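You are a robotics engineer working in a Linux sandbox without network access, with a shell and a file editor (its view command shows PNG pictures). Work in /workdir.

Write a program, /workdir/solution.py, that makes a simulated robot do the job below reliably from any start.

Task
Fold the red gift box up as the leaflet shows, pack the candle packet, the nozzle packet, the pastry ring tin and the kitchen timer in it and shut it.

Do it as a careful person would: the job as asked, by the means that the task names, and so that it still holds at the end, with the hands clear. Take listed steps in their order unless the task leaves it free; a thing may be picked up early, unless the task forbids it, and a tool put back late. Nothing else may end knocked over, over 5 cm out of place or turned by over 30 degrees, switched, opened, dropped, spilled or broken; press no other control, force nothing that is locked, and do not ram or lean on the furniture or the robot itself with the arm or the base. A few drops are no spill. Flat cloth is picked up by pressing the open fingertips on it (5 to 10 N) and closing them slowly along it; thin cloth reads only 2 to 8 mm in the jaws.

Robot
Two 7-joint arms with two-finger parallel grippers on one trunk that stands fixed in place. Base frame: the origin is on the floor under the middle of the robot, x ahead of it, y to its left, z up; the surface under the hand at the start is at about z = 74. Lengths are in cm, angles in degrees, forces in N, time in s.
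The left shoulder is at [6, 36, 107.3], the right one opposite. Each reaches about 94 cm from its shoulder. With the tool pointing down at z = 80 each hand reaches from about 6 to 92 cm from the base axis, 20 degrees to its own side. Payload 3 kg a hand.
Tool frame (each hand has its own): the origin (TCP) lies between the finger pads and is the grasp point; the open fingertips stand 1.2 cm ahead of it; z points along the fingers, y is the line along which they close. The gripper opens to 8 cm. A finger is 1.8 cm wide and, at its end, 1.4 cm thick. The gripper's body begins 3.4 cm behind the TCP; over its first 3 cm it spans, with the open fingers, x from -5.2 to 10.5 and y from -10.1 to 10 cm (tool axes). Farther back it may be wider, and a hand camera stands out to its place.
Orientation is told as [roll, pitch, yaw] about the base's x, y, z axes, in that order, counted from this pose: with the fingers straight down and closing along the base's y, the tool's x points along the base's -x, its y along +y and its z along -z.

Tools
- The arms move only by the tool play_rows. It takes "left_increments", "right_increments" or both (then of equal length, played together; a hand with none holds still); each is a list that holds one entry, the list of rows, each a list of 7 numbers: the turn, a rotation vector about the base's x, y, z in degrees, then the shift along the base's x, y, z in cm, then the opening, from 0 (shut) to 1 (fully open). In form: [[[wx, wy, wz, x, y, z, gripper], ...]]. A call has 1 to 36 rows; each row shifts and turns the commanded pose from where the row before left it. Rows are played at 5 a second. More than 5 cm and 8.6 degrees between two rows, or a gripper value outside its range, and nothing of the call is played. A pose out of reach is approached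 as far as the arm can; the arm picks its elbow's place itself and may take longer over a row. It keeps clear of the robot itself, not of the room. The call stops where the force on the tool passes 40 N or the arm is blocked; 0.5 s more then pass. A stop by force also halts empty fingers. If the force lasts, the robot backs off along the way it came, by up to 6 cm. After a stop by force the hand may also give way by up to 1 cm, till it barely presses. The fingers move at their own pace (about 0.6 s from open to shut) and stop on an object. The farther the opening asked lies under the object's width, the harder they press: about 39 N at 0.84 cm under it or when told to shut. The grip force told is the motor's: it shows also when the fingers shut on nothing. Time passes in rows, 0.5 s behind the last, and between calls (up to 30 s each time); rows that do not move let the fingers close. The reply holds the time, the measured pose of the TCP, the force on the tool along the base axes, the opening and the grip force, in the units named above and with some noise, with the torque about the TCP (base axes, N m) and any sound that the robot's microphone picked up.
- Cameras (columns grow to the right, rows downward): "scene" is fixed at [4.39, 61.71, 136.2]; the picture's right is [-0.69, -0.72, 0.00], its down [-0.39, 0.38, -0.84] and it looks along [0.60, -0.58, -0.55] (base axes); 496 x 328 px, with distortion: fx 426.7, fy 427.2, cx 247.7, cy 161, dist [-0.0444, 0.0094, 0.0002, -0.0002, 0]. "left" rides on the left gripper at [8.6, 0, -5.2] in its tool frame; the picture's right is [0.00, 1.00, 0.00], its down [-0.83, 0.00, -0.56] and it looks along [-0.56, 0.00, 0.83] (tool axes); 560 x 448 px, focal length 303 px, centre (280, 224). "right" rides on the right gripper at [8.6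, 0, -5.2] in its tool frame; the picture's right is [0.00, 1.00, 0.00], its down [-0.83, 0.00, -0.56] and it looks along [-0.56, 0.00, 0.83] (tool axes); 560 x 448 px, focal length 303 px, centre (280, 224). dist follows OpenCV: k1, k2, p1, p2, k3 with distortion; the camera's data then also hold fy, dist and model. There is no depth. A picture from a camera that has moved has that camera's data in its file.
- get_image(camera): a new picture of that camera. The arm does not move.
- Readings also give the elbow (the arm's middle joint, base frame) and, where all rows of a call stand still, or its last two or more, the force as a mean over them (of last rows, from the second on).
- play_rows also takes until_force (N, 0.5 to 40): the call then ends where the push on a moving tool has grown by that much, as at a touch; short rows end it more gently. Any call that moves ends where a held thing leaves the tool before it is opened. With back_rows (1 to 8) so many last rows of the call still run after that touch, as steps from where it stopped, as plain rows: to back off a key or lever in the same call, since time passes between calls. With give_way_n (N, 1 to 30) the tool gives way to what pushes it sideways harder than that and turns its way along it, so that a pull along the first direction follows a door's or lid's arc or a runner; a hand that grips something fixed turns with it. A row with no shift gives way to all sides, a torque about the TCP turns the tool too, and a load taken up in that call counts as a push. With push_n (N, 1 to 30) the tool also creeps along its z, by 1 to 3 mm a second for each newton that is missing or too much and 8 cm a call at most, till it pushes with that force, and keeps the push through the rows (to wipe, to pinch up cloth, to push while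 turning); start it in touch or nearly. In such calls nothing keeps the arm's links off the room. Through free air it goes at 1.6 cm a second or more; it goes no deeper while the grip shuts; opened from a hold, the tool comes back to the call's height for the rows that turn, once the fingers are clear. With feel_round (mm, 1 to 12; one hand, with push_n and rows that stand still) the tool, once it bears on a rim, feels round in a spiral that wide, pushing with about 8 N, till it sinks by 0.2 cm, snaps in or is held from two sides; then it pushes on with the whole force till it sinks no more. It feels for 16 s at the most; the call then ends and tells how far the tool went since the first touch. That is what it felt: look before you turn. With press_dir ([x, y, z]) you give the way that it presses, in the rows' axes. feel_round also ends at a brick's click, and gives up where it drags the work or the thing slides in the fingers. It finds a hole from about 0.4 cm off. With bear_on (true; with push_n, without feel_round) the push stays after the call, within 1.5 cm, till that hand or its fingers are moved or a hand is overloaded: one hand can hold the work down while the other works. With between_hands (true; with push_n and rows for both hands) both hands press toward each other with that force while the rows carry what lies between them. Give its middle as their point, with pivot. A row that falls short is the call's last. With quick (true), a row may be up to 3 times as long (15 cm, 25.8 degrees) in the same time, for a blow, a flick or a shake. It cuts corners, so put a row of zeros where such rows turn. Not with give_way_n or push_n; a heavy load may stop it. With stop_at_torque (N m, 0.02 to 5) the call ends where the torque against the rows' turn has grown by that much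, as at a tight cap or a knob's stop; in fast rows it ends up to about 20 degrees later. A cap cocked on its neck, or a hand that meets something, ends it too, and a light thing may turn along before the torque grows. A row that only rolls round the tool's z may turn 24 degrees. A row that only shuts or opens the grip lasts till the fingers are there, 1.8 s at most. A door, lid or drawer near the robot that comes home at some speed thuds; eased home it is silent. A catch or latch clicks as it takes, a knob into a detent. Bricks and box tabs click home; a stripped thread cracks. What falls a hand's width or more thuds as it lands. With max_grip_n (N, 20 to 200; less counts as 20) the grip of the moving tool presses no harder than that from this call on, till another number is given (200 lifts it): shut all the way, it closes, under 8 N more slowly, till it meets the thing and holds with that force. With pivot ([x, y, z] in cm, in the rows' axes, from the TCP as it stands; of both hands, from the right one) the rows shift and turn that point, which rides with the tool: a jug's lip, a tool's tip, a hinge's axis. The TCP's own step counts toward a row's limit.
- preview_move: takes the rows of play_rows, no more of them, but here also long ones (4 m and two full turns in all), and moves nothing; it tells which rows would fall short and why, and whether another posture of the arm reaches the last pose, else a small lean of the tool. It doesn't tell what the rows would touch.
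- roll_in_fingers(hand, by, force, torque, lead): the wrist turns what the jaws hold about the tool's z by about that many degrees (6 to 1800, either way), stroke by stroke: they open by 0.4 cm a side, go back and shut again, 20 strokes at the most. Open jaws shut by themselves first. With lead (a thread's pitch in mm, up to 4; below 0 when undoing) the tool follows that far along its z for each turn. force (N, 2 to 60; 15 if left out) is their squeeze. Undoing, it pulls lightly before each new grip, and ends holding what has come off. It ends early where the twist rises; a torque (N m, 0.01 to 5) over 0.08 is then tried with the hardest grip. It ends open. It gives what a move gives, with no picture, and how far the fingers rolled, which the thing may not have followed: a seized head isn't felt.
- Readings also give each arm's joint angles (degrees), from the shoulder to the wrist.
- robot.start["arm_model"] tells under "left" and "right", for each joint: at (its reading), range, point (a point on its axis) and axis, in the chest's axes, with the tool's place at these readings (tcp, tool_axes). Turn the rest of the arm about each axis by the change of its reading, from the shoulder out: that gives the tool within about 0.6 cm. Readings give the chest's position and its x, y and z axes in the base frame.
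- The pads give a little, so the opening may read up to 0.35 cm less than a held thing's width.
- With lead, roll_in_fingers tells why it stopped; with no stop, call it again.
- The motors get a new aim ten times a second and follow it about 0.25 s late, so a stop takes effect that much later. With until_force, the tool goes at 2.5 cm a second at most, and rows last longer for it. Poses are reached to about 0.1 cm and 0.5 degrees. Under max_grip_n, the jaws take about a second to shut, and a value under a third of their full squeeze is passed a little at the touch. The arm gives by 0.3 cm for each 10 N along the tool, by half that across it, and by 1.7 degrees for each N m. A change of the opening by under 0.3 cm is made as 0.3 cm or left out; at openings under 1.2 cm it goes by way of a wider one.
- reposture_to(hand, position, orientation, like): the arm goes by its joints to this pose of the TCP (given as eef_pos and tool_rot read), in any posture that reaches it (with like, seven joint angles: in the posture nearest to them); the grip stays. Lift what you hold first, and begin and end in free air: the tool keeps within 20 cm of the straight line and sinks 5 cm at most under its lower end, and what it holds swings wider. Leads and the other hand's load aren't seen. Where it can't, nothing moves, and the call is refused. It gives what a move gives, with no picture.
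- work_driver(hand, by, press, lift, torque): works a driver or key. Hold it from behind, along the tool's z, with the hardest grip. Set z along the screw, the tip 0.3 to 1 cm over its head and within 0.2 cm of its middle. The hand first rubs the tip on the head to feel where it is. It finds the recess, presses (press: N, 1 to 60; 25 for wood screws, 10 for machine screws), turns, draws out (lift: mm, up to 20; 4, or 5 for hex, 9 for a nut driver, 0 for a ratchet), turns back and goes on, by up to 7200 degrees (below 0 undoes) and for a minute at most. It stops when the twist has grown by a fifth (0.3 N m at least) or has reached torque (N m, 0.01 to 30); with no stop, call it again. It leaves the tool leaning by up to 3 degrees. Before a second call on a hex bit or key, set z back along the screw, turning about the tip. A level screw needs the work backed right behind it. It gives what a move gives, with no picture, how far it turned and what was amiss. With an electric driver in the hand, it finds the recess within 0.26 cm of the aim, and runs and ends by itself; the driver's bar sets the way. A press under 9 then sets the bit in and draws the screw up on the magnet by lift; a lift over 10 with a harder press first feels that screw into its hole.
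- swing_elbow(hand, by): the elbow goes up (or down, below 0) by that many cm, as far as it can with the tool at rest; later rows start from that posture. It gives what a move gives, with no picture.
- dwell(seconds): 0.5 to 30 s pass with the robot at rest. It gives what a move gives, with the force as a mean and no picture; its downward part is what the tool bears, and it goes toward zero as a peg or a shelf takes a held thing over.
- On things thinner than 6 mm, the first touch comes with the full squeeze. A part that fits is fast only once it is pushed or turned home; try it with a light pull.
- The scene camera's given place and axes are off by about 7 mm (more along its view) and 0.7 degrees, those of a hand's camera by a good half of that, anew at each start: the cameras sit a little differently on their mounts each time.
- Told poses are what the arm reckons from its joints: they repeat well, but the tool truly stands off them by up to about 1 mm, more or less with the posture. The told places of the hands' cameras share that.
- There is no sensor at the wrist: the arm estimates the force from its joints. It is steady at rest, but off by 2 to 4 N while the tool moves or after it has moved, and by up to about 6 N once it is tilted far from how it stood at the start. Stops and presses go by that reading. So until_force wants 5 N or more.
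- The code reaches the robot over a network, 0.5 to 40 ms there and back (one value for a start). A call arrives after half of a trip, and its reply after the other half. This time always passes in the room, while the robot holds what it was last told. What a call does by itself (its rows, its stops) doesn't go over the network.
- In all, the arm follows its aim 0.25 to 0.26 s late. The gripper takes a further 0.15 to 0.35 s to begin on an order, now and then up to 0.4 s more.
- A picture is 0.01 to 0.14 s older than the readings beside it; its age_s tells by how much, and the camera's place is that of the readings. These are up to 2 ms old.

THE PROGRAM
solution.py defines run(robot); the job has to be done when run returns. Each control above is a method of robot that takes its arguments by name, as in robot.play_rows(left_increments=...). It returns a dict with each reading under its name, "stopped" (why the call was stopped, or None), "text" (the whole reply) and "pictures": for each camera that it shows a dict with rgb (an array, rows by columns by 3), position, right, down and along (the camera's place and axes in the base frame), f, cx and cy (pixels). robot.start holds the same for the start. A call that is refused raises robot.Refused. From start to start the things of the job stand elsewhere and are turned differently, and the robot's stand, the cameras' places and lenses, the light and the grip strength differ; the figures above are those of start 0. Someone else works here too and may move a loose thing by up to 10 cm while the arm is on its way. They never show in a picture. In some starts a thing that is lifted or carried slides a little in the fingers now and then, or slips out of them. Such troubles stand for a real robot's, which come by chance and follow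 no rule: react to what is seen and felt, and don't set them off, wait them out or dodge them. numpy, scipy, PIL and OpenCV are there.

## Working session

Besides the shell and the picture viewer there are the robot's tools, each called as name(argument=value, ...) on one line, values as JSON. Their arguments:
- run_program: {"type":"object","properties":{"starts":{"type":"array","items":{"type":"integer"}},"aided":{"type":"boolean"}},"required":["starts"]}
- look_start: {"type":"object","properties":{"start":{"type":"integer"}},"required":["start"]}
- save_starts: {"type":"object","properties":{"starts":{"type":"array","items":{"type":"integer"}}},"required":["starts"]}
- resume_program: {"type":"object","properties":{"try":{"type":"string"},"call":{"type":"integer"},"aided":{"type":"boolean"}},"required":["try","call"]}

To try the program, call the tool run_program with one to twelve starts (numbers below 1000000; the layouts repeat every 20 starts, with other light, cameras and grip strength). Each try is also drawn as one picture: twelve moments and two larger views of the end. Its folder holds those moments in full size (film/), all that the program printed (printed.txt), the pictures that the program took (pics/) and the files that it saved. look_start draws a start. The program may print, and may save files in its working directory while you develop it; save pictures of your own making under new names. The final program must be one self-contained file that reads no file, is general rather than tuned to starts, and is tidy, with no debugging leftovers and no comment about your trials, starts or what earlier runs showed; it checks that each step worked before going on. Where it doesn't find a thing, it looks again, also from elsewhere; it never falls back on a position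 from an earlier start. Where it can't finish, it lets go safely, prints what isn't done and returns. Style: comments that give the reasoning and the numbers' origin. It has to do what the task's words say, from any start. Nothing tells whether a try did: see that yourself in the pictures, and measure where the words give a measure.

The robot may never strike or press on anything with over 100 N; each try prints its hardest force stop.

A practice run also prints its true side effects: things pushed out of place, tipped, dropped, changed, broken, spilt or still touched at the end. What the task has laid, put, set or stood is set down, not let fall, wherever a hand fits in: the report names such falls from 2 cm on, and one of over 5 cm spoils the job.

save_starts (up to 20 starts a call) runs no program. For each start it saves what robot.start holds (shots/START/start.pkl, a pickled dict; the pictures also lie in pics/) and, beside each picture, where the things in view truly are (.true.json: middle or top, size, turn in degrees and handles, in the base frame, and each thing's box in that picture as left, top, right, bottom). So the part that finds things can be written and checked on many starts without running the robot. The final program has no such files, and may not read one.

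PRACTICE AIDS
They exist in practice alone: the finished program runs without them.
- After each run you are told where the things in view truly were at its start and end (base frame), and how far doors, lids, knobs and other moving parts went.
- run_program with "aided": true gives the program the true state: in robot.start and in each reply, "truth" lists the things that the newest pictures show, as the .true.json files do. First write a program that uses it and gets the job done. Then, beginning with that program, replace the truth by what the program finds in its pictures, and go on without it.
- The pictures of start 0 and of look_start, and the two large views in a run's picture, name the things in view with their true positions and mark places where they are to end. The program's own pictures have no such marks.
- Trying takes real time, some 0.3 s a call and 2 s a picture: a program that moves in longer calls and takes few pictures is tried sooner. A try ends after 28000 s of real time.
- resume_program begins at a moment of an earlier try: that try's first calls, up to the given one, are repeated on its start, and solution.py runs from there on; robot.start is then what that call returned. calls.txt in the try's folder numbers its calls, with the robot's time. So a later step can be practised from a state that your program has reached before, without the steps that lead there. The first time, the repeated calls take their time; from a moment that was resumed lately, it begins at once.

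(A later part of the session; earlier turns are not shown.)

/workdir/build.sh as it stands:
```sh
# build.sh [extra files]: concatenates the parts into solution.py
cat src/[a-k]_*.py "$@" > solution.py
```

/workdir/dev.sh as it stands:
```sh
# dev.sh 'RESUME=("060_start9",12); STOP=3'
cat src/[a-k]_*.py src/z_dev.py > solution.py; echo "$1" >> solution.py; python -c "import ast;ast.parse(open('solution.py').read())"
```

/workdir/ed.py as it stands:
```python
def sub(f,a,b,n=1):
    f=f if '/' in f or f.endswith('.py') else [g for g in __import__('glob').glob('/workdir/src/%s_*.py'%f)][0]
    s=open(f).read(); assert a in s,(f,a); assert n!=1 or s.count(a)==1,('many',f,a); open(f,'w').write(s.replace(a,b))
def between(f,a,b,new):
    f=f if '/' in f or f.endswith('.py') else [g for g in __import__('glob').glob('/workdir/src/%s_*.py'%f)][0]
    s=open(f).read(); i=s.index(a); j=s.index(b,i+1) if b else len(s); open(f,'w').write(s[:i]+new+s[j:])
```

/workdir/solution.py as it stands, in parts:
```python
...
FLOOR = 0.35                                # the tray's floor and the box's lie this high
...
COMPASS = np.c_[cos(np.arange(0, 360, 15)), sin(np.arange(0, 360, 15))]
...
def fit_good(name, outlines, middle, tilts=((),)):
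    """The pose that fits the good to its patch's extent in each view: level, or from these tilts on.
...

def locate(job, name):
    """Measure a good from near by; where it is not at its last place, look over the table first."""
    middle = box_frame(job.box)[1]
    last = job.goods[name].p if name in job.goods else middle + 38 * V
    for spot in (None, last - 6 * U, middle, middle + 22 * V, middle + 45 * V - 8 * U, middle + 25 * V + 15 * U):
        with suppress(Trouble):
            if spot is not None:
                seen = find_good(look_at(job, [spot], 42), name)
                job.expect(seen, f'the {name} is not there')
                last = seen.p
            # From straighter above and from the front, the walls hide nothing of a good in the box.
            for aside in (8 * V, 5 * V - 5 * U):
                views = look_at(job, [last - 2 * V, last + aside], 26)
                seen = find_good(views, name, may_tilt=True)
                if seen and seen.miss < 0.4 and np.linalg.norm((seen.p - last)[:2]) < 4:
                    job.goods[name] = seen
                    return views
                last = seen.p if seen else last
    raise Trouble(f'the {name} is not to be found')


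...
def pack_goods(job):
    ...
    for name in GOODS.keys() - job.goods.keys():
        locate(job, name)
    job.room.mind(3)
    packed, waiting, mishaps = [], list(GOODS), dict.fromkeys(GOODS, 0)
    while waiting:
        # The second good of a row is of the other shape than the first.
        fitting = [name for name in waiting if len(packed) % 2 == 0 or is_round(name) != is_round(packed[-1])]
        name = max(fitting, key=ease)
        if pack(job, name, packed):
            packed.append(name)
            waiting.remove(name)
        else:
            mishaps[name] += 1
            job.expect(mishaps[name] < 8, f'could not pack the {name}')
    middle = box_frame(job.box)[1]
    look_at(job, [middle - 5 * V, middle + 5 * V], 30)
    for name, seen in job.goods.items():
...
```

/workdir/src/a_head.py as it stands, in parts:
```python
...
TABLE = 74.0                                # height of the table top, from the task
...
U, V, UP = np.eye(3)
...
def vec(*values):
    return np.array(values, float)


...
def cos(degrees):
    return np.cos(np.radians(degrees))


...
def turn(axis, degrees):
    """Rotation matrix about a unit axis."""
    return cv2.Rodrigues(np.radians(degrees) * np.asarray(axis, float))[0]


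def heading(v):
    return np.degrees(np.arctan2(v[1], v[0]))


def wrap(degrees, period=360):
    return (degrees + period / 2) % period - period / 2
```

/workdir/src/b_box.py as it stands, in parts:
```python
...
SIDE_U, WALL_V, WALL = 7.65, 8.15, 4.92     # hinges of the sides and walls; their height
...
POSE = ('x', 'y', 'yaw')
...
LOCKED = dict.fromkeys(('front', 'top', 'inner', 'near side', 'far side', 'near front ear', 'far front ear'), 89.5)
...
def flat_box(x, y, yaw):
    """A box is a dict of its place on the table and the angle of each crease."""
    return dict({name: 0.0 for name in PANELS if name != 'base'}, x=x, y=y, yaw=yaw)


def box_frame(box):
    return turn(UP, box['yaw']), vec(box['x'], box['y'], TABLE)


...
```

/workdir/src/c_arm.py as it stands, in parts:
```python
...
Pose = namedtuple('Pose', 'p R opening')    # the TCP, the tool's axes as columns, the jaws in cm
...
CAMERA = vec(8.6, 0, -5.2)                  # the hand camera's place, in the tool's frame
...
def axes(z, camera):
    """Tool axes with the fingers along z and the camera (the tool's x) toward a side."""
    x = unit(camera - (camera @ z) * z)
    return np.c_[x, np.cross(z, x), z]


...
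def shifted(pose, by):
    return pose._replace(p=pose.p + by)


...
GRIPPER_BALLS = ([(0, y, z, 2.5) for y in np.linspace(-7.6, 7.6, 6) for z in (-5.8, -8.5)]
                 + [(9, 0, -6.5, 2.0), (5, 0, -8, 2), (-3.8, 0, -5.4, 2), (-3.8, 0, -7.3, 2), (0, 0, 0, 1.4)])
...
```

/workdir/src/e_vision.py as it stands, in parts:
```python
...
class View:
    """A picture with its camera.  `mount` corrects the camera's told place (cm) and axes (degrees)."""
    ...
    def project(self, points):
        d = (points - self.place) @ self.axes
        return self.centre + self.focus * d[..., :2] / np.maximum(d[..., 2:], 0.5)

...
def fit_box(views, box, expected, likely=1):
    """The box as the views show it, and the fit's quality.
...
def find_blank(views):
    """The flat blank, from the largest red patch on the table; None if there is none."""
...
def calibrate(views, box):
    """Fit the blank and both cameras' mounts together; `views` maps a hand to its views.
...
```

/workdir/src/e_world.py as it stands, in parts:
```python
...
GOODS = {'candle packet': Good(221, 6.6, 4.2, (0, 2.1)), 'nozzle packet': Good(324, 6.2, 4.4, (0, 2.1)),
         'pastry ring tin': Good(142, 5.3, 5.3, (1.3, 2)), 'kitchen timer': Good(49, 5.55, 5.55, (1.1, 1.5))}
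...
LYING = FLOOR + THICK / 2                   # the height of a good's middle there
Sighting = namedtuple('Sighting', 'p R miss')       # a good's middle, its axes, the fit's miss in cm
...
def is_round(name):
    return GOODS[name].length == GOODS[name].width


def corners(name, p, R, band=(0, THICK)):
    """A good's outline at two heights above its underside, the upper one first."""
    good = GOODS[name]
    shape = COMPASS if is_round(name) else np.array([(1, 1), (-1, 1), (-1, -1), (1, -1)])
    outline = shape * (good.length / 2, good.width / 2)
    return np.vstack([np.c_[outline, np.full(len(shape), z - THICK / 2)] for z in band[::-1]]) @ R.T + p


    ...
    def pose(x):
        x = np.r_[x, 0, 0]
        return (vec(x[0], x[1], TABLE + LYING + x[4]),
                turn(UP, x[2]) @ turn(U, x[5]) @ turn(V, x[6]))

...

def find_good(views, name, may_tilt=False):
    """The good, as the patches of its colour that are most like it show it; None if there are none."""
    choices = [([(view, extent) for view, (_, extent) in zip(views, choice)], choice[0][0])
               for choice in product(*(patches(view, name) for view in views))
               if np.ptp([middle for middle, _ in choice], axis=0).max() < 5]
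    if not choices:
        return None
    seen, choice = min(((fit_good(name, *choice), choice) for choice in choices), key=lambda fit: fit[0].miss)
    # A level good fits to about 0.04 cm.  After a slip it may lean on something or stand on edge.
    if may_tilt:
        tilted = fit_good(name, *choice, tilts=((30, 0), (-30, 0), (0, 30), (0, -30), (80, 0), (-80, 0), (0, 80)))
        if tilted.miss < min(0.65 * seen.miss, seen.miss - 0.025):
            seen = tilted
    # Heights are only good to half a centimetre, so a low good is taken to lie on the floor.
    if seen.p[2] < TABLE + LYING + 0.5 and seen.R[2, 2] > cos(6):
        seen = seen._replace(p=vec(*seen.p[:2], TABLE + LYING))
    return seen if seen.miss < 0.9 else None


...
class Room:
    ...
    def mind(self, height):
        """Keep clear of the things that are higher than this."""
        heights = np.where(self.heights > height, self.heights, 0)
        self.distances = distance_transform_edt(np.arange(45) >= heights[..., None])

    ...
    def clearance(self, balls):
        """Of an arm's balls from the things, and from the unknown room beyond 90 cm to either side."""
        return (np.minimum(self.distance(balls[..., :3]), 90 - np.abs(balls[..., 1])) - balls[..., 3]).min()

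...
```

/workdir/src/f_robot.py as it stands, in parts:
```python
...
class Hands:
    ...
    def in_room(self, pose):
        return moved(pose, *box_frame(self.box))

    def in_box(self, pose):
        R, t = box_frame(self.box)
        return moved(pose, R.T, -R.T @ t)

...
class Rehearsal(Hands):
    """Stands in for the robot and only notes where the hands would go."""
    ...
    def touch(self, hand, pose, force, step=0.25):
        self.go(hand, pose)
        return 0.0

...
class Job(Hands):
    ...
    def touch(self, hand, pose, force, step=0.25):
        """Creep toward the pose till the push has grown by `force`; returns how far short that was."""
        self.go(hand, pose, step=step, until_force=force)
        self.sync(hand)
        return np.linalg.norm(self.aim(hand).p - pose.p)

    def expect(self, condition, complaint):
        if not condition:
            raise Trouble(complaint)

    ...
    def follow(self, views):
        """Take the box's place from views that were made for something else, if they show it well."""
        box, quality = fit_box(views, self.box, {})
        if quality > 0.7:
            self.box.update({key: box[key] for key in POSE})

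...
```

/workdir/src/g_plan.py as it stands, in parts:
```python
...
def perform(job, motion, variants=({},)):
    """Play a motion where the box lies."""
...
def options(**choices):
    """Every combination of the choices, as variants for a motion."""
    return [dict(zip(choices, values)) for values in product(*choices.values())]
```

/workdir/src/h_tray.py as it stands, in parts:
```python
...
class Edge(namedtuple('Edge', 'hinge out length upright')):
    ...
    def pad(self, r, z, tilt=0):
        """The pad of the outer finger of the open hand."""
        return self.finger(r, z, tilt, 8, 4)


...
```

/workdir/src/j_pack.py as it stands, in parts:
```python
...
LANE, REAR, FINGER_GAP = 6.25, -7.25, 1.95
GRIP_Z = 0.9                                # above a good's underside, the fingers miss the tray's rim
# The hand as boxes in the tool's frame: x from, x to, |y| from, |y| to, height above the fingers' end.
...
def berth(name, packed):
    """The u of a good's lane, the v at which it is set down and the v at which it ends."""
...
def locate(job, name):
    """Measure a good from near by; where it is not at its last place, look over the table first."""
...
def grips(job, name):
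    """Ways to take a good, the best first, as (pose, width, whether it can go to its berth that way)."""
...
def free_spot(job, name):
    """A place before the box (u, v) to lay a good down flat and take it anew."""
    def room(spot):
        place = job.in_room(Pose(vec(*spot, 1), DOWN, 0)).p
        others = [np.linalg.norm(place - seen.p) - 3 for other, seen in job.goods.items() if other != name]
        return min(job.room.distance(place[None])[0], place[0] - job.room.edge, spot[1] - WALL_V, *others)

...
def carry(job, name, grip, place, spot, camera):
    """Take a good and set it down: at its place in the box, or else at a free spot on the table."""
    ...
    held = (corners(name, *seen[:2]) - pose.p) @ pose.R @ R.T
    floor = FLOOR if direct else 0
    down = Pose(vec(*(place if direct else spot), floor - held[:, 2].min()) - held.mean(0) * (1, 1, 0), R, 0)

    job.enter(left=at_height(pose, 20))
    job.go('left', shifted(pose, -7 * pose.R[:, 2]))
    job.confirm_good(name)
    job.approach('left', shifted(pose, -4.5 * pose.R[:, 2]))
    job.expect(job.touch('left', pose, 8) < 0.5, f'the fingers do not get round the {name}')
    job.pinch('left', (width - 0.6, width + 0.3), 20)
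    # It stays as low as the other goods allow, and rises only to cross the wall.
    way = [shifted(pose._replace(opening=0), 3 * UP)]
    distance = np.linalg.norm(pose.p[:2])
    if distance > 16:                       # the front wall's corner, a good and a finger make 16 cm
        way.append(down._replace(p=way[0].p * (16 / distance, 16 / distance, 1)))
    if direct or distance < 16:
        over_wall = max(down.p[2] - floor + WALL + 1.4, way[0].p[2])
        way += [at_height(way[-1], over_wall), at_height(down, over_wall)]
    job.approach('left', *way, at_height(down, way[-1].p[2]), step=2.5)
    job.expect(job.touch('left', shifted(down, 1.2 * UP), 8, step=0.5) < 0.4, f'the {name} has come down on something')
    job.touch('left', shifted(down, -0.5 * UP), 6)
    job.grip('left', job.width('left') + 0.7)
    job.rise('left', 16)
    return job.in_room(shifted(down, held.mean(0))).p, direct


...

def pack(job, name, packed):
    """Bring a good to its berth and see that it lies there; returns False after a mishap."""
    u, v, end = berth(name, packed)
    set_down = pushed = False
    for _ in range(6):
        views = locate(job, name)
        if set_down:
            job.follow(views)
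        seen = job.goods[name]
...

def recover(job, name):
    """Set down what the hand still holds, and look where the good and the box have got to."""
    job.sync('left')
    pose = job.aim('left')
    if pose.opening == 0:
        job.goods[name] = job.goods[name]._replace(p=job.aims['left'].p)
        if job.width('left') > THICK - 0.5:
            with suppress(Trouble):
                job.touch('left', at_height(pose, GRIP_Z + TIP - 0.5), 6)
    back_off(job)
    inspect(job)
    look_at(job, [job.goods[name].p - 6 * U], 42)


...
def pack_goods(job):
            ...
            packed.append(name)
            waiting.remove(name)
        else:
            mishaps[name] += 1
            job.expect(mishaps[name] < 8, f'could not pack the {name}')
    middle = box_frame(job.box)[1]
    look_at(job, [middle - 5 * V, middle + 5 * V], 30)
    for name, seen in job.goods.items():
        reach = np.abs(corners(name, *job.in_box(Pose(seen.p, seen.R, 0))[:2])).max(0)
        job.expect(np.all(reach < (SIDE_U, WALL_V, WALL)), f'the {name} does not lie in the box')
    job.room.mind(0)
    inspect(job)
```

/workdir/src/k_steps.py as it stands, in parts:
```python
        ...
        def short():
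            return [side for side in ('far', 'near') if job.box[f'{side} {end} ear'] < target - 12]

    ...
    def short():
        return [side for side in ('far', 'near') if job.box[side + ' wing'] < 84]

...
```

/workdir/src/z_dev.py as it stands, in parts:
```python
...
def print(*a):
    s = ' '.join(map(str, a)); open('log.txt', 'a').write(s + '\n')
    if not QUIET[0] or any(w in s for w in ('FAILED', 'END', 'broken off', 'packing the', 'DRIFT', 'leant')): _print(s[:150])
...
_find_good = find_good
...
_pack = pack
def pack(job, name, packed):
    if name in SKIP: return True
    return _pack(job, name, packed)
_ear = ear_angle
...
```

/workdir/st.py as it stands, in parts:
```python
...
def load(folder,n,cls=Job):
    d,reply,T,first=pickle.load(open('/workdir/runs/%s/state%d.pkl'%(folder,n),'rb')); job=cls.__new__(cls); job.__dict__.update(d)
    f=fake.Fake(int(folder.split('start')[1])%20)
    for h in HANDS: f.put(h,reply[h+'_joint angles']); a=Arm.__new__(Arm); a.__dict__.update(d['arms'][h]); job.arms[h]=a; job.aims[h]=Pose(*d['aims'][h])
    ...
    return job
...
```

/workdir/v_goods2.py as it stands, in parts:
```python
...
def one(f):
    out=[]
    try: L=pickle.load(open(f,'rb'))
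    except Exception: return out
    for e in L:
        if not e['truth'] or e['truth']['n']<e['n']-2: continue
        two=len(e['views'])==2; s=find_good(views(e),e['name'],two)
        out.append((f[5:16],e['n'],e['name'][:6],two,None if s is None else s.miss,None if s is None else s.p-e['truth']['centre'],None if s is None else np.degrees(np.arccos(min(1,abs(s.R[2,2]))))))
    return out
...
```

```bash
cd /workdir; ls runs/081_start86/pics | grep png | tr '\n' ' ' | sed 's/\.png//g; s/_left/L/g; s/_right/R/g' | cut -c1-1200; echo; grep -n LEAFLET runs/080_*/log.txt | cut -c1-150 | head; cat mont.py | cut -c1-200
```

```text
000L 000R 000_scene 002L 003R 010L 011R 021L 022R 031R 032L 058L 059R 065R 066L 086L 087R 095R 109L 110R 116R 117L 135L 136R 142L 143R 168L 169R 175L 176R 194L 195R 201L 202R 223L 224R 229R 230L 250L 251R 258R 259L 288L 289R 296R 297L 327L 328R 330L 331R 338R 357L 358R 365L 366R 388L 389R 397L 398R 419L 420R 428L 429R 449L 450R 458R 471L 472R 480L 481R 508L 509R 516R 534L 535R 544L 546L 550L 564L 566L 578L 580L 584L 586L 591L 606L 608L 620L 622L 628L 630L 634L 649L 651L 657L 667L 668R 674L 678L 681L 685L 695L 696R 702L 706L 708L 714L 727L 728R 734L 738L 740L 746L 758L 759R 764L 765R 770L 771R 778L 782L 784L 790L 802L 803R 809L 813L 815L 821L 835L 837L 841L 843L 847L 861L 863L 868L 870L 

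runs/080_start61/log.txt:177:   #729 LEAFLET [76.4, -24.2, 87.3] [76.3, -27.3, 87.3]
import sys,cv2,numpy as np,glob,os
# usage: mont.py out cols scale files...
out,cols,sc=sys.argv[1],int(sys.argv[2]),float(sys.argv[3]); fs=sys.argv[4:]
ims=[]
for f in fs:
    im=cv2.imread(f); 
    if im.shape[:2]!=(448,560):
        k=min(448/im.shape[0],560/im.shape[1]); im=cv2.resize(im,None,fx=k,fy=k); c=np.zeros((448,560,3),np.uint8); c[:im.shape[0],:im.shape[1]]=im[:448,:560]; im=c
    im=cv2.resize(im,None,fx=sc,fy=sc,interpolation=cv2.INTER_AREA if sc<1 else cv2.INTER_CUBIC)
    cv2.putText(im,os.path.basename(f)[:-4],(4,16),0,.55,(0,255,255),2); ims.append(im)
while len(ims)%cols: ims.append(np.zeros_like(ims[0]))
cv2.imwrite(out,np.vstack([np.hstack(ims[i:i+cols]) for i in range(0,len(ims),cols)]))
```

```bash
cd /workdir && P=runs/081_start86/pics; python mont.py v/m.png 4 0.55 $(for n in 584 591 606 628 649 657 678 685 706 714 738 782; do echo $P/${n}_left.png; done); sed -n '170,180p' runs/080_start61/log.txt | cut -c1-170; sed -n '700,740p' runs/080_start61/calls.txt | awk '{printf "%s:%s ",$1,substr($4,1,6)}'
```

```text
#683 t1220 carry  score 4.0 [ 48.  -21.6  -0.6] name=pastry ring tin camera=-1 (5.3, np.True_)
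  #702 locate pastry miss 0.04 err [-0.06  0.06  0.1 ] yaw 0 tilt 0/0 at [-3.66  1.77  1.4 ]
  #702 pack q0.84 err [-0.12 -0.06 -0.45] to=89.5/85.3 in=89.5/93.9
  #716 inspect q0.94 err [-0.07 -0.04 -0.58] to=89.5/85.3 in=89.5/93.9
== #716 shut the box
#716 t1269 shut_lid PLACE score 4.0 [ 48. -30. -15.] lean=10 
#716 t1269 slide_box  score 4.0 [ 47.9 -21.4  -0.6] lean=0 camera=1 hand=left 
   #729 LEAFLET [76.4, -24.2, 87.3] [76.3, -27.3, 87.3]
  #735 inspect q0.92 err [-0.04 -0.05  0.35] to=89.5/85.3 in=89.5/93.9
#735 t1312 shut_lid  score 4.0 [ 48.  -30.  -14.6] lean=10 
    #745 ba=36  fl=52   [48.0 -29.9 -15.0] L(-7.57 3.40 3.17|1 1 2|3.15 0) 
700:get_im 701:play_r 702:get_im 703:repost 704:repost 705:repost 706:play_r 707:play_r 708:get_im 709:play_r 710:get_im 711:repost 712:repost 713:repost 714:play_r 715:get_im 716:get_im 717:repost 718:repost 719:play_r 720:play_r 721:get_im 722:play_r 723:play_r 724:play_r 725:dwell 726:play_r 727:play_r 728:play_r 729:repost 730:repost 731:repost 732:repost 733:play_r 734:get_im 735:get_im 736:repost 737:repost 738:repost 739:repost 740:repost 
```

View /workdir/v/m.png

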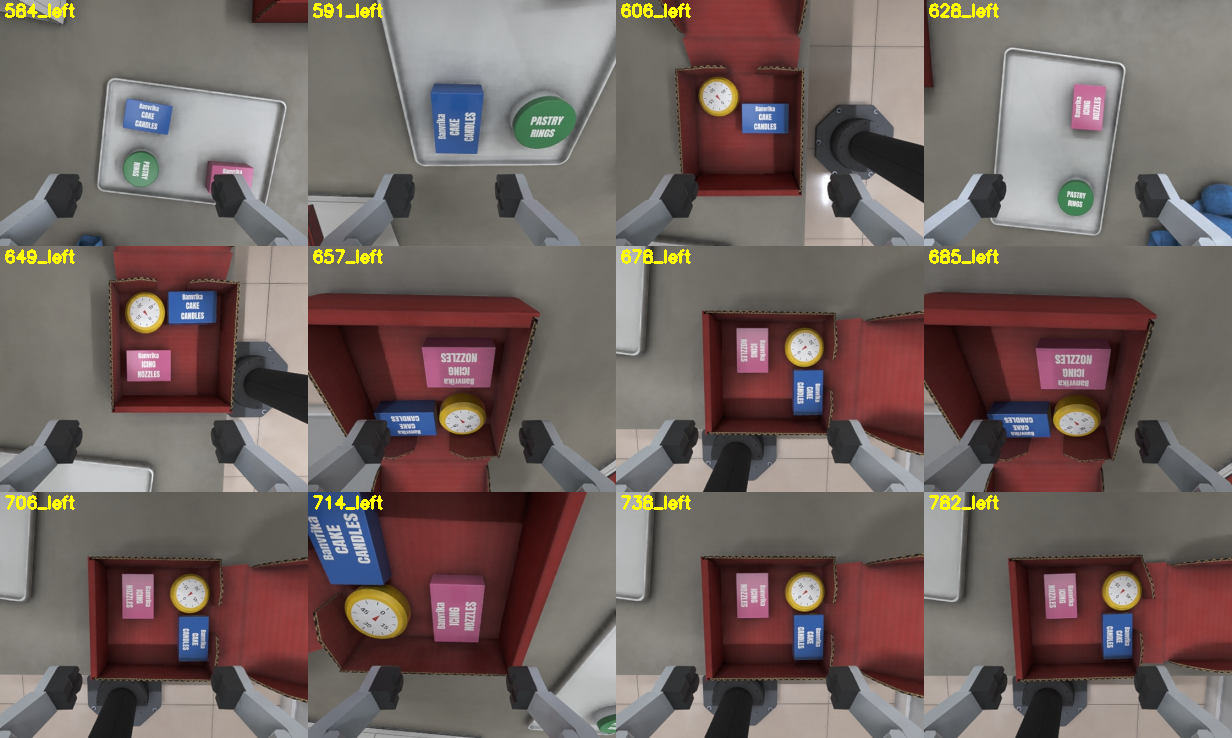

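```bash
cd /workdir && cat > offl.py <<'E'
"""views and calibration from the pictures of an unaided run"""
exec(open('/workdir/st.py').read())
import json
from PIL import Image
np.set_printoptions(precision=2,suppress=True)
def view(d,n,mounts=None):
    f=glob.glob('%s/pics/%03d_*.png'%(d,n))[0]; p=json.load(open(f[:-4]+'.json')); p['rgb']=np.array(Image.open(f).convert('RGB'))
    A=np.array([p[k] for k in ('right','down','along')],float).T
    R=A@np.array([[0,1,0],[-.83,0,-.56],[-.56,0,.83]]); tcp=np.array(p['position'])-R@CAMERA
    balls=[(*(tcp+R@(0,s*(4+y),z)),r) for s in (1,-1) for y,z,r in ((0.6,0.4,1.4),(0.9,-1,1.6),(1.3,-2.4,1.9))]
    return View(p,mounts['left' if 'left' in f else 'right'] if mounts else np.zeros(6),np.array(balls))
def mounts_of(d):
    ns=sorted({int(f.split('/')[-1][:3]) for f in glob.glob(d+'/pics/*.png')})[1:7]; v=[view(d,n) for n in ns]
    return calibrate({'left':v[0::2],'right':v[1::2]},find_blank(v[:2]))[1]
E
cat > /tmp/a.py <<'E'
exec(open('/workdir/offl.py').read())
d='runs/081_start86'; M=mounts_of(d)
box=dict(flat_box(54.5,-15,2),**LOCKED,back=34,flap=52,**{'near wing':92,'far wing':92,'near back ear':82,'far back ear':82})
box,q=fit_box([view(d,534,M),view(d,535,M)],box,{'back':34,'lid':0}); print(vec(*[box[k] for k in POSE]),q,box['back'])
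for a,b in ((564,566),(578,580),(606,608),(620,622),(649,651),(678,681),(706,708),(738,740),(782,784)):
    v=[view(d,a,M),view(d,b,M)]; new,q=fit_box(v,box,{})
    if q>.7: box.update({k:new[k] for k in POSE})
    R,t=box_frame(box); s=''
    for n in GOODS:
        g=find_good(v,n,True)
        if g and np.linalg.norm(g.p-t)<12: s+=' | %s %s m%.2f t%.0f y%.0f'%(n[:3],R.T@(g.p-t),g.miss,np.degrees(np.arccos(abs(g.R[2,2]))),wrap(heading(R.T@g.R[:,0]),180))
    print(a,vec(*[new[k] for k in POSE]),'q%.2f'%q,s)
print(berth('nozzle packet',['kitchen timer','candle packet']))
E
python /tmp/a.py
```

```text
[ 54.02 -18.24   0.25] 0.924901185770751 39.355826106052675
564 [ 53.93 -18.27   0.43] q0.94  | kit [ 3.52 -0.64  1.4 ] m0.02 t0 y-2
578 [ 53.89 -18.09   0.59] q0.92  | kit [ 3.6  -4.72  1.4 ] m0.04 t0 y1
606 [ 53.96 -18.04   0.31] q0.94  | can [-3.03 -1.71  1.37] m0.06 t12 y-0 | kit [ 3.67 -4.74  1.4 ] m0.07 t0 y23
620 [ 53.94 -17.69   0.01] q0.90  | can [-2.86 -5.53  1.4 ] m0.08 t0 y2 | kit [ 3.6  -4.72  1.4 ] m0.03 t0 y86
649 [ 53.91 -17.63   0.13] q0.98  | noz [3.1  2.56 2.51] m0.07 t29 y0
678 [ 54.11 -17.54  -0.21] q0.96  | can [-2.95 -5.72  1.4 ] m0.14 t0 y2 | noz [3.09 2.46 1.4 ] m0.05 t10 y1 | kit [ 3.62 -5.    1.4 ] m0.05 t0 y39
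706 [ 54.12 -17.52  -0.3 ] q0.94  | can [-2.96 -5.69  1.4 ] m0.15 t0 y1 | noz [3.09 2.49 1.4 ] m0.09 t0 y2 | kit [ 3.61 -4.94  1.4 ] m0.05 t0 y-51
738 [ 54.19 -16.79   0.6 ] q0.97  | can [-2.9  -5.63  1.4 ] m0.15 t0 y1 | noz [3.11 2.45 1.4 ] m0.08 t0 y1 | kit [ 3.61 -4.99  1.4 ] m0.05 t0 y-82
782 [ 54.33 -15.98   2.04] q0.85  | can [-3.01 -5.8   1.4 ] m0.13 t0 y1 | noz [3.1  2.37 1.4 ] m0.09 t0 y1 | kit [ 3.62 -6.55  1.4 ] m0.08 t0 y36
(3.15, 2.45, 2.45)
```

```bash
cd /workdir && cat > /tmp/a.py <<'E'
exec(open('/workdir/offl.py').read())
d='runs/081_start86'; M=mounts_of(d); name='nozzle packet'; tiles=[]
for pair in ((649,651),(678,681)):
    V2=[view(d,n,M) for n in pair]; g=find_good(V2,name); print(pair,'level miss %.2f'%g.miss,g.p)
    for v in V2:
        s=find_good([v],name); print('  one view %.2f'%s.miss,s.p,v.place)
        im=(v.rgb*1.5).clip(0,255).astype(np.uint8); c=v.project(g.p).astype(int)
        im=cv2.resize(np.pad(im,((60,60),(60,60),(0,0)))[c[1]:c[1]+120,c[0]:c[0]+120],None,fx=2.2,fy=2.2)
        for p in (v.project(corners(name,g.p,g.R))-c+60.5)*2.2: cv2.circle(im,(int(p[0]),int(p[1])),2,(0,255,0),-1)
        tiles.append(im)
cv2.imwrite('v/m.png',np.hstack(tiles)[...,::-1])
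E
python /tmp/a.py
```

```text
(649, 651) level miss 0.10 [ 57.01 -15.07  75.4 ]
  one view 0.03 [ 57.04 -15.02  75.4 ] [ 56.55 -17.13 100.05]
  one view 0.09 [ 57.01 -15.23  75.4 ] [56.54 -7.13 99.95]
(678, 681) level miss 0.08 [ 57.2  -15.09  75.4 ]
  one view 0.04 [ 57.22 -15.09  75.4 ] [ 57.11 -17.41  99.96]
  one view 0.09 [ 57.22 -15.11  75.4 ] [57.09 -7.37 99.97]
```

View /workdir/v/m.png

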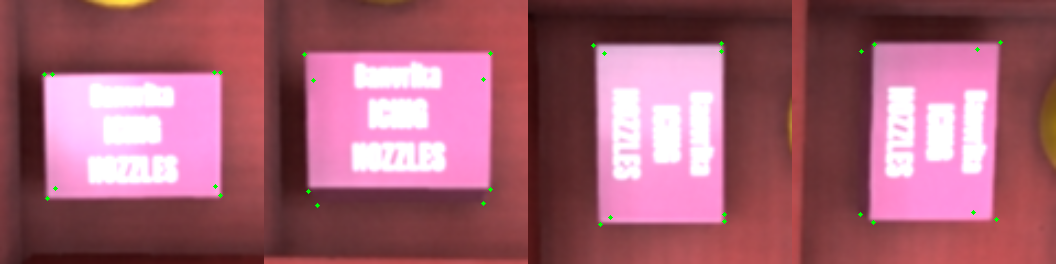

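```bash
cd /workdir; cat > /tmp/a.py <<'E'
exec(open('/workdir/st.py').read())
for f in sorted(glob.glob('runs/080_start61/state*.pkl'),key=lambda f:int(f.split('state')[1][:-4]))[-6:]:
    T=pickle.load(open(f,'rb'))[2]; L=T.get('leaflet'); print(f[17:],L and (L['n'],L['centre'],L['yaw']),end=' ; ')
print(L['size'])
H=pickle.load(open('runs/080_start61/room.pkl','rb'))['heights'].astype(float)
print('y:   '+''.join('%3d'%y for y in range(8,-52,-3)))
for x in range(60,92,3): print('x=%d '%x+''.join('%3d'%H[x-15,y+80] for y in range(8,-52,-3)))
E
python /tmp/a.py; grep -E "carry|push_back|slide_box|pack the" runs/080_start61/log.txt | cut -c1-110 | tail -9; P=runs/080_start61/pics; ls $P | grep png | awk -F_ '$1>540' | sed 's/\.png//; s/_left/L/; s/_right/R/' | tr '\n' ' '
```

```text
state428.pkl (393, [76.4, -24.2, 87.3], -79.0) ; state480.pkl (443, [76.4, -24.2, 87.3], -79.0) ; state533.pkl (533, [76.4, -24.2, 87.3], -79.0) ; state558.pkl (536, [76.4, -24.2, 87.3], -79.0) ; state716.pkl (665, [76.4, -24.2, 87.3], -79.0) ; state772.pkl (729, [76.3, -27.3, 87.3], -76.0) ; [42.0, 19.3, 26.5]
y:     8  5  2 -1 -4 -7-10-13-16-19-22-25-28-31-34-37-40-43-46-49
x=60   2  2  2  0  0  0  0  0  0  0  0  0  0  0  0  0  0  0  0  0
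x=63   2  2  0  0  0  0  2  2  0  0  0  0  0  0  0  0  0  0  0  0
x=66   2  2  0  0  0  5  6  4  4  4  3  1  2  0  0  0  0  0  0  0
x=69   2  2  0  0  2  6 10  9  9  9  7  5  6  5  3  3  2  2  1  0
x=72   2  2  0  0 11 10 12 13 13 13 11 10 11  9  7  7  7  6  4  0
x=75   2  2  0  0 15 15 14 17 18 18 16 15 15 13 12 12 12  9  7  0
x=78   2  0  0  0 19 19 18 18 17 20 20 20 20 18 17 17 15 12 11  2
x=81   0  0  0  0 23 23 22 22 21 21 22 25 24 22 21 21 16 16 15  7
x=84   0  0  0  0 27 27 26 26 25 25 24 26 27 27 26 23 21 20 19 12
x=87   0  0  0  0  0  0  2  7 12 27 27 27 27 27 27 26 25 24 24 17
x=90   0  0  0  0  0  0  2  6 10 15 19 23 27 27 27 27 26 27 22 20
#480 t856 slide_box  score 4.0 [ 47.9 -26.2 -15.6] lean=0 camera=1 hand=left 
== #558 pack the goods
#566 t1028 carry  score 4.0 [ 48.  -22.2  -0.5] name=kitchen timer camera=-1 (5.55, np.True_)
#587 t1063 push_back  score 4.0 [ 48.2 -22.2  -0.5] name=kitchen timer end=-4.47 camera=-1 
#611 t1101 carry  score 4.0 [ 48.2 -21.8  -0.2] name=nozzle packet camera=-1 (4.4, np.True_)
#632 t1138 push_back  score 4.0 [ 48.2 -21.8   0. ] name=nozzle packet end=-5.05 camera=-1 
#657 t1179 carry  score 4.0 [ 48.1 -21.5  -0.4] name=candle packet camera=-1 (4.2, np.True_)
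#683 t1220 carry  score 4.0 [ 48.  -21.6  -0.6] name=pastry ring tin camera=-1 (5.3, np.True_)
#716 t1269 slide_box  score 4.0 [ 47.9 -21.4  -0.6] lean=0 camera=1 hand=left 
541L 553L 554R 561L 562R 588L 589R 598R 614L 615R 622L 624L 628L 643L 645L 660L 662L 668L 670L 674L 689L 691L 706L 708L 715L 717L 721L 736L 738L 742L 744L 748L 761L 763L 769L 771L 777L 778R 783L 796L 797R 805L 806R 834L 835R 
```

```bash
cd /workdir && cat > /tmp/a.py <<'E'
exec(open('/workdir/offl.py').read())
d='runs/080_start61'; M=mounts_of(d); tiles=[]
R=turn(UP,11); c=vec(76.4,-24.2,TABLE)
edge=[c+R@(-9.65,-21,0),c+R@(-9.65,21,0),c+R@(9.65,21,26.5)]
for n in (668,674,706,715,721,761):
    v=view(d,n,M); im=v.rgb.clip(0,255).astype(np.uint8)
    for a,b in zip(edge,edge[1:]):
        for p in np.linspace(a,b,60):
            if (p-v.place)@v.axes[:,2]>3: cv2.circle(im,tuple(int(k) for k in np.clip(v.project(p),-999,1999)),2,(0,255,0),-1)
    cv2.putText(im,str(n),(5,30),0,1,(255,255,0),2); tiles.append(cv2.resize(im,None,fx=.62,fy=.62,interpolation=cv2.INTER_AREA))
cv2.imwrite('v/m.png',np.vstack([np.hstack(tiles[:3]),np.hstack(tiles[3:])])[...,::-1])
E
python /tmp/a.py
```

```text
(no output)
```

View /workdir/v/m.png

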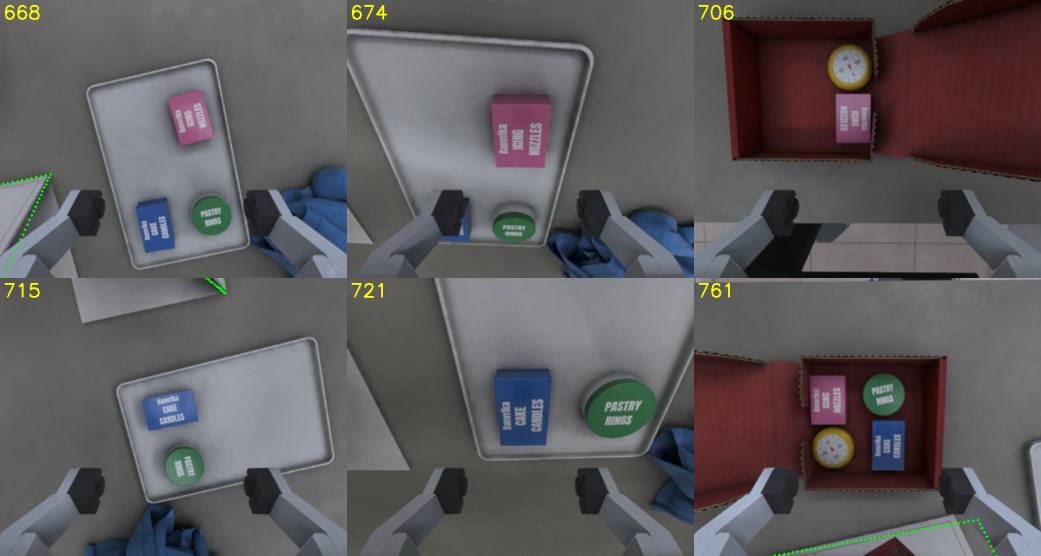

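```bash
cd /workdir && cat > /tmp/a.py <<'E'
exec(open('/workdir/st.py').read())
job=load('080_start61',558); job.box.update(x=48.1,y=-21.5,yaw=-.4); job.room.mind(3); job.routes=None
R=turn(UP,11); c=vec(76.4,-24.2,TABLE)
sheet=np.array([c+R@(-9.65+19.3*k,y,26.5*k) for k in np.linspace(0,1,70) for y in np.linspace(10,21,23)])
for name,p,yaw,place in (('candle packet',(69.7,9.6),10,(3,2.4)),('pastry ring tin',(68.1,17.2),0,(-3.6,1.8))):
    job.goods={name:Sighting(vec(*p,75.4),turn(UP,yaw),0)}
    r=Rehearsal(job); carry(r,name,grips(job,name)[0],place,(0,18),-1)
    for poses in r.path:
        P=job.in_room(poses['left'])
        if P.p[2]>88 or P.p[1]<-9: continue
        G=np.array(GRIPPER_BALLS,float); B=np.c_[G[:,:3]@P.R.T+P.p,G[:,3]]
        true=(np.linalg.norm(B[:,None,:3]-sheet,axis=2).min(1)-B[:,3]).min()
        if true<3.5: print(name[:6],P.p,'map %.1f true %.1f'%(job.room.clearance(B),true))
E
python /tmp/a.py
```

```text
candle [69.7  9.6 82.6] map 4.3 true 3.4
candle [69.7  9.6 81.8] map 4.1 true 3.4
candle [69.7  9.6 81. ] map 3.9 true 3.4
candle [69.7  9.6 80. ] map 3.8 true 3.4
candle [69.7  9.6 79.2] map 3.7 true 3.4
candle [69.7  9.6 78.2] map 3.7 true 3.4
candle [69.7  9.6 77.4] map 3.7 true 3.4
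candle [69.7  9.6 76.5] map 3.7 true 3.5
candle [69.7  9.6 78. ] map 3.7 true 3.4
candle [69.7  9.6 79.5] map 3.7 true 3.4
candle [68.3  7.6 79.5] map 2.4 true 1.7
candle [66.9  5.6 79.5] map 2.1 true 0.7
candle [65.5  3.6 79.5] map 2.5 true 1.2
candle [64.2  1.6 79.5] map 2.7 true 2.7
candle [62.8 -0.4 79.5] map 2.8 true 3.3
candle [61.4 -2.4 79.5] map 3.7 true 2.9
```

```bash
cd /workdir && cat > /tmp/x.py <<'E'
from ed import *
sub('src/e_world.py',"""    # A level good fits to about 0.04 cm.  After a slip it may lean on something or stand on edge.
    if may_tilt:
""","""    # After a slip a good may lean on something or stand on edge.  It is then raised, or fits worse than
    # the 0.13 cm that a level one does with a side lost in shadow.
    if may_tilt and (seen.miss > 0.13 or seen.p[2] > TABLE + LYING + 0.5):
""")
sub('j',"""    job.expect(job.touch('left', pose, 8) < 0.5, f'the fingers do not get round the {name}')
""","""    # Fingers that come down on the good stop 1.2 cm short; a wall's top stops their roots 0.65 cm short.
    job.expect(job.touch('left', pose, 8) < 0.8, f'the fingers do not get round the {name}')
""")
sub('j',"""    distance = np.linalg.norm(pose.p[:2])
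    if distance > 16:                       # the front wall's corner, a good and a finger make 16 cm
        way.append(down._replace(p=way[0].p * (16 / distance, 16 / distance, 1)))
""","""    if pose.p[1] > CLEAR:                   # the leaflet stands at the back, and the gripper is 20 cm wide
        way.append(shifted(way[0], -np.clip(pose.p[0] - 8, 0, 8) * U))
    distance = np.linalg.norm(way[-1].p[:2])
    if distance > CLEAR:
        way.append(down._replace(p=way[-1].p * (CLEAR / distance, CLEAR / distance, 1)))
""")
sub('j',"if direct or distance < 16:","if direct or distance < CLEAR:")
sub('j',"""GRIP_Z = 0.9 ""","""CLEAR = 16                                  # this far from the box's middle, a held good misses its corners
GRIP_Z = 0.9 """)
s=open('src/j_pack.py').read()
a=s.index("def pack(job, name, packed):"); b=s.index("def recover(job, name):")
s=s[:a]+'''def in_lane(job, name, packed):
    """Whether a good lies flat in its lane, at its berth or short of it."""
    u, v, end = berth(name, packed)
    p, R, _ = job.in_box(Pose(*job.goods[name][:2], 0))
    # A good that leans on another is tilted by 18 degrees or more.
    if p[2] > LYING + 0.8 or abs(R[2, 2]) < cos(15):
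        return False
    if len(packed) == len(GOODS) - 1 and np.all(np.abs(corners(name, p, R)[:, :2]) < (LANE + 0.45, WALL_V)):
        return True                         # the last one only has to leave room for the wings
    # One that has been pushed back may have rolled aside, and no finger fits behind it to set that right.
    slack = 3 if p[1] < min(v - 0.6, end + 2) else 1
    askew = 0 if is_round(name) else abs(wrap(heading(R[:, 0]), 180))
    return abs(p[0] - u) < 0.45 * slack and askew < 8 * slack and end - 1.8 < p[1] < v + 0.8


def pack(job, name, packed):
    """Bring a good to its berth and see that it lies there; returns False after a mishap."""
    u, v, end = berth(name, packed)
    for _ in range(6):
        views = locate(job, name)
        seen = job.goods[name]
        if np.linalg.norm(seen.p - box_frame(job.box)[1]) < WALL_V:
            job.follow(views)
        at_u, at_v, _ = job.in_box(Pose(seen.p, seen.R, 0)).p
        set_down = in_lane(job, name, packed)
        if set_down and (end == v or at_v < end + 0.35):
            return True
        try:
            if set_down:
                place = perform(job, push_back, options(name=[name], start=[(at_u, at_v)], end=[end], camera=(-1, 1)))
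            else:
                place = perform(job, carry, options(name=[name], grip=grips(job, name), place=[(u, v)],
                                                    spot=[free_spot(job, name)], camera=(-1, 1)))
            job.goods[name] = seen._replace(p=place)
        except Trouble as trouble:
            print(f'packing the {name}: {trouble}')
            recover(job, name)
            if not set_down:
                break
    return False


'''+s[b:]
open('src/j_pack.py','w').write(s)
sub('j',"    return job.in_room(shifted(down, held.mean(0))).p, direct\n","    return job.in_room(shifted(down, held.mean(0))).p\n")
sub('j',"""        reach = np.abs(corners(name, *job.in_box(Pose(seen.p, seen.R, 0))[:2])).max(0)
        job.expect(np.all(reach < (SIDE_U, WALL_V, WALL)), f'the {name} does not lie in the box')
""","""        reach = np.abs(corners(name, *job.in_box(Pose(seen.p, seen.R, 0))[:2])).max(0)
        # A good may have pushed an ear out a little; the back wall brings both in again as it rises.
        job.expect(np.all(reach < (SIDE_U, WALL_V + 1.5, WALL)), f'the {name} does not lie in the box')
""")
E
PYTHONPATH=. python /tmp/x.py && python /tmp/a.py | tail -8 && python v_goods2.py v | cut -c1-150; awk 'length>120{print FILENAME": "FNR}' src/[a-k]_*.py; ls runs/06[4-7]*/goods.pkl 2>/dev/null
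```

```text
candle [69.7  9.6 81. ] map 3.9 true 3.4
candle [69.7  9.6 80. ] map 3.8 true 3.4
candle [69.7  9.6 79.2] map 3.7 true 3.4
candle [69.7  9.6 78.2] map 3.7 true 3.4
candle [69.7  9.6 77.4] map 3.7 true 3.4
candle [69.7  9.6 76.5] map 3.7 true 3.5
candle [69.7  9.6 78. ] map 3.7 true 3.4
candle [69.7  9.6 79.5] map 3.7 true 3.4
two 320 none 2 miss pct [0.04 0.09 0.1  0.11] xy [0.11 0.2  0.24 0.26] z [0.   0.1  0.37 0.4 ]
   080_start66 491 pastry None None None
   080_start66 497 pastry None None None
one 146 none 0 miss pct [0.04 0.08 0.09 0.17] xy [0.1  0.28 0.39 2.51] z [0.  0.1 0.4 0.4]
   079_start29 587 nozzle 0.04 [-2.07 -1.43  0.  ] 0
   080_start77 579 pastry 0.03 [-0.86 -0.25  0.  ] 0
runs/064_start9/goods.pkl
runs/065_start9/goods.pkl
runs/066_start9/goods.pkl
runs/067_start9/goods.pkl
```

```bash
cd /workdir && cat > /tmp/b.py <<'E'
exec(open('/workdir/offl.py').read())
def views(e): return [View(dict(a[0],rgb=cv2.imdecode(a[0]['rgb'],1)),a[1],a[2]) for a in e['views']]
out=[]
for e in pickle.load(open('runs/064_start9/goods.pkl','rb')):
    if len(e['views'])==2 and e['name'].startswith('candle') and len(out)<5:
        s=find_good(views(e),e['name'],True); out.append(s and '%d: z %.1f tilt %.0f miss %.2f'%(e['n'],s.p[2]-TABLE,np.degrees(np.arccos(abs(s.R[2,2]))),s.miss))
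print(out)
d='runs/081_start86'; M=mounts_of(d); V2=[view(d,n,M) for n in (649,651)]
s=find_good(V2,'nozzle packet',True); print('86:',s.p,s.R[2,2])
for name in ('nozzle packet','pastry ring tin','kitchen timer'):
    row=[]
    for axis,t in product((U,V),(18,-30,45,90)):
        R=turn(axis,t); p=vec(57,-15,0); p[2]=TABLE+FLOOR-corners(name,p,R)[:,2].min()
        o=[(v,(v.project(corners(name,p,R,GOODS[name].band))@COMPASS.T).max(0)) for v in V2]; l=fit_good(name,o,p)
        row.append('%d:%s'%(t,'ok' if l.miss>.13 or l.p[2]>TABLE+LYING+.5 else 'MISSED %.2f %.2f'%(l.miss,l.p[2]-TABLE-LYING)))
    print(name,*row)
E
python /tmp/b.py; sh build.sh; cp solution.py final_v2.py; python -c "import solution"; md5sum solution.py
```

```text
['476: z 1.4 tilt 0 miss 0.03', None, '512: z 1.4 tilt 0 miss 0.13', '534: z 1.4 tilt 0 miss 0.13', '556: z 1.4 tilt 0 miss 0.12']
86: [ 57.01 -15.07  75.4 ] 0.9999999999999994
nozzle packet 18:MISSED 0.04 0.01 -30:MISSED 0.07 0.33 45:ok 90:ok 18:ok -30:ok 45:ok 90:ok
pastry ring tin 18:ok -30:ok 45:ok 90:ok 18:ok -30:ok 45:ok 90:ok
kitchen timer 18:ok -30:ok 45:ok 90:ok 18:ok -30:ok 45:ok 90:ok
51aef7f3349bd98463e8b26888b216a8  solution.py
```

```bash
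cd /workdir && cat > /tmp/x.py <<'E'
from ed import *
sub('src/e_world.py',"""def find_good(views, name, may_tilt=False):
    \"\"\"The good, as the patches of its colour that are most like it show it; None if there are none.\"\"\"
""","""def find_good(views, name, doubt=np.inf):
    \"\"\"The good, as the patches of its colour that are most like it show it; None if there are none.

    It is taken to lie level, unless that misses its outline by more than `doubt` and a tilt fits better.
    \"\"\"
""")
sub('src/e_world.py',"""    # After a slip a good may lean on something or stand on edge.  It is then raised, or fits worse than
    # the 0.13 cm that a level one does with a side lost in shadow.
    if may_tilt and (seen.miss > 0.13 or seen.p[2] > TABLE + LYING + 0.5):
""","""    if seen.miss > doubt:
""")
sub('j',"def locate(job, name):","def locate(job, name, upset=False):")
sub('j',"""                seen = find_good(views, name, may_tilt=True)
""","""                # A level good fits to 0.04 cm, or to 0.12 cm with a side lost in shadow.  A leaning one
                # may pass for level just as well, but only a mishap leaves it so.
                seen = find_good(views, name, doubt=0 if upset else 0.15)
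""")
sub('j',"def pack(job, name, packed):","def pack(job, name, packed, upset):")
sub('j',"        views = locate(job, name)\n        seen = job.goods[name]\n","        views = locate(job, name, upset)\n        seen = job.goods[name]\n")
sub('j',"            job.goods[name] = seen._replace(p=place)\n","            job.goods[name], upset = seen._replace(p=place), False\n")
sub('j',"if pack(job, name, packed):","if pack(job, name, packed, upset=mishaps[name] > 0):")
s=open('src/z_dev.py').read()
s=s.replace("def find_good(views, name, may_tilt=False):\n    s = _find_good(views, name, may_tilt);","def find_good(views, name, doubt=np.inf):\n    may_tilt = doubt < 9; s = _find_good(views, name, doubt);")
s=s.replace("def pack(job, name, packed):","def pack(job, name, packed, upset):").replace("_pack(job, name, packed)","_pack(job, name, packed, upset)")
open('src/z_dev.py','w').write(s)
E
PYTHONPATH=. python /tmp/x.py; grep -n "_pack(" src/z_dev.py | cut -c1-120; sed -i "s/find_good(views(e),e\['name'\],two)/find_good(views(e),e['name'],.15 if two else np.inf)/" v_goods2.py; cat > /tmp/b.py <<'E'
exec(open('/workdir/offl.py').read())
def views(e): return [View(dict(a[0],rgb=cv2.imdecode(a[0]['rgb'],1)),a[1],a[2]) for a in e['views']]
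out=[]
for e in pickle.load(open('runs/064_start9/goods.pkl','rb')):
    if len(e['views'])==2 and e['name'].startswith('candle') and len(out)<6:
        s=find_good(views(e),e['name'],0); out.append(s and '%d: z %.1f (true %.1f) tilt %.0f miss %.2f'%(e['n'],s.p[2]-TABLE,e['truth']['centre'][2]-TABLE,np.degrees(np.arccos(abs(s.R[2,2]))),s.miss))
print(out)
d='runs/081_start86'; M=mounts_of(d); V2=[view(d,n,M) for n in (649,651)]
s=find_good(V2,'nozzle packet',.15); print('86:',s.p,s.R[2,2])
E
python /tmp/b.py; awk 'length>120{print FILENAME": "FNR}' src/[a-k]_*.py; sh build.sh; cp solution.py final_v2.py; python -c "import solution"; md5sum solution.py
```

```text
91:    return _pack(job, name, packed, upset)
['476: z 1.4 (true 1.4) tilt 0 miss 0.03', None, '512: z 2.3 (true 2.5) tilt 44 miss 0.04', '534: z 2.4 (true 2.5) tilt 41 miss 0.07', '556: z 2.4 (true 2.5) tilt 41 miss 0.07', '578: z 2.2 (true 2.5) tilt 43 miss 0.04']
86: [ 57.01 -15.07  75.4 ] 0.9999999999999994
352ae102e5cea3a520fc67af396b885b  solution.py
```

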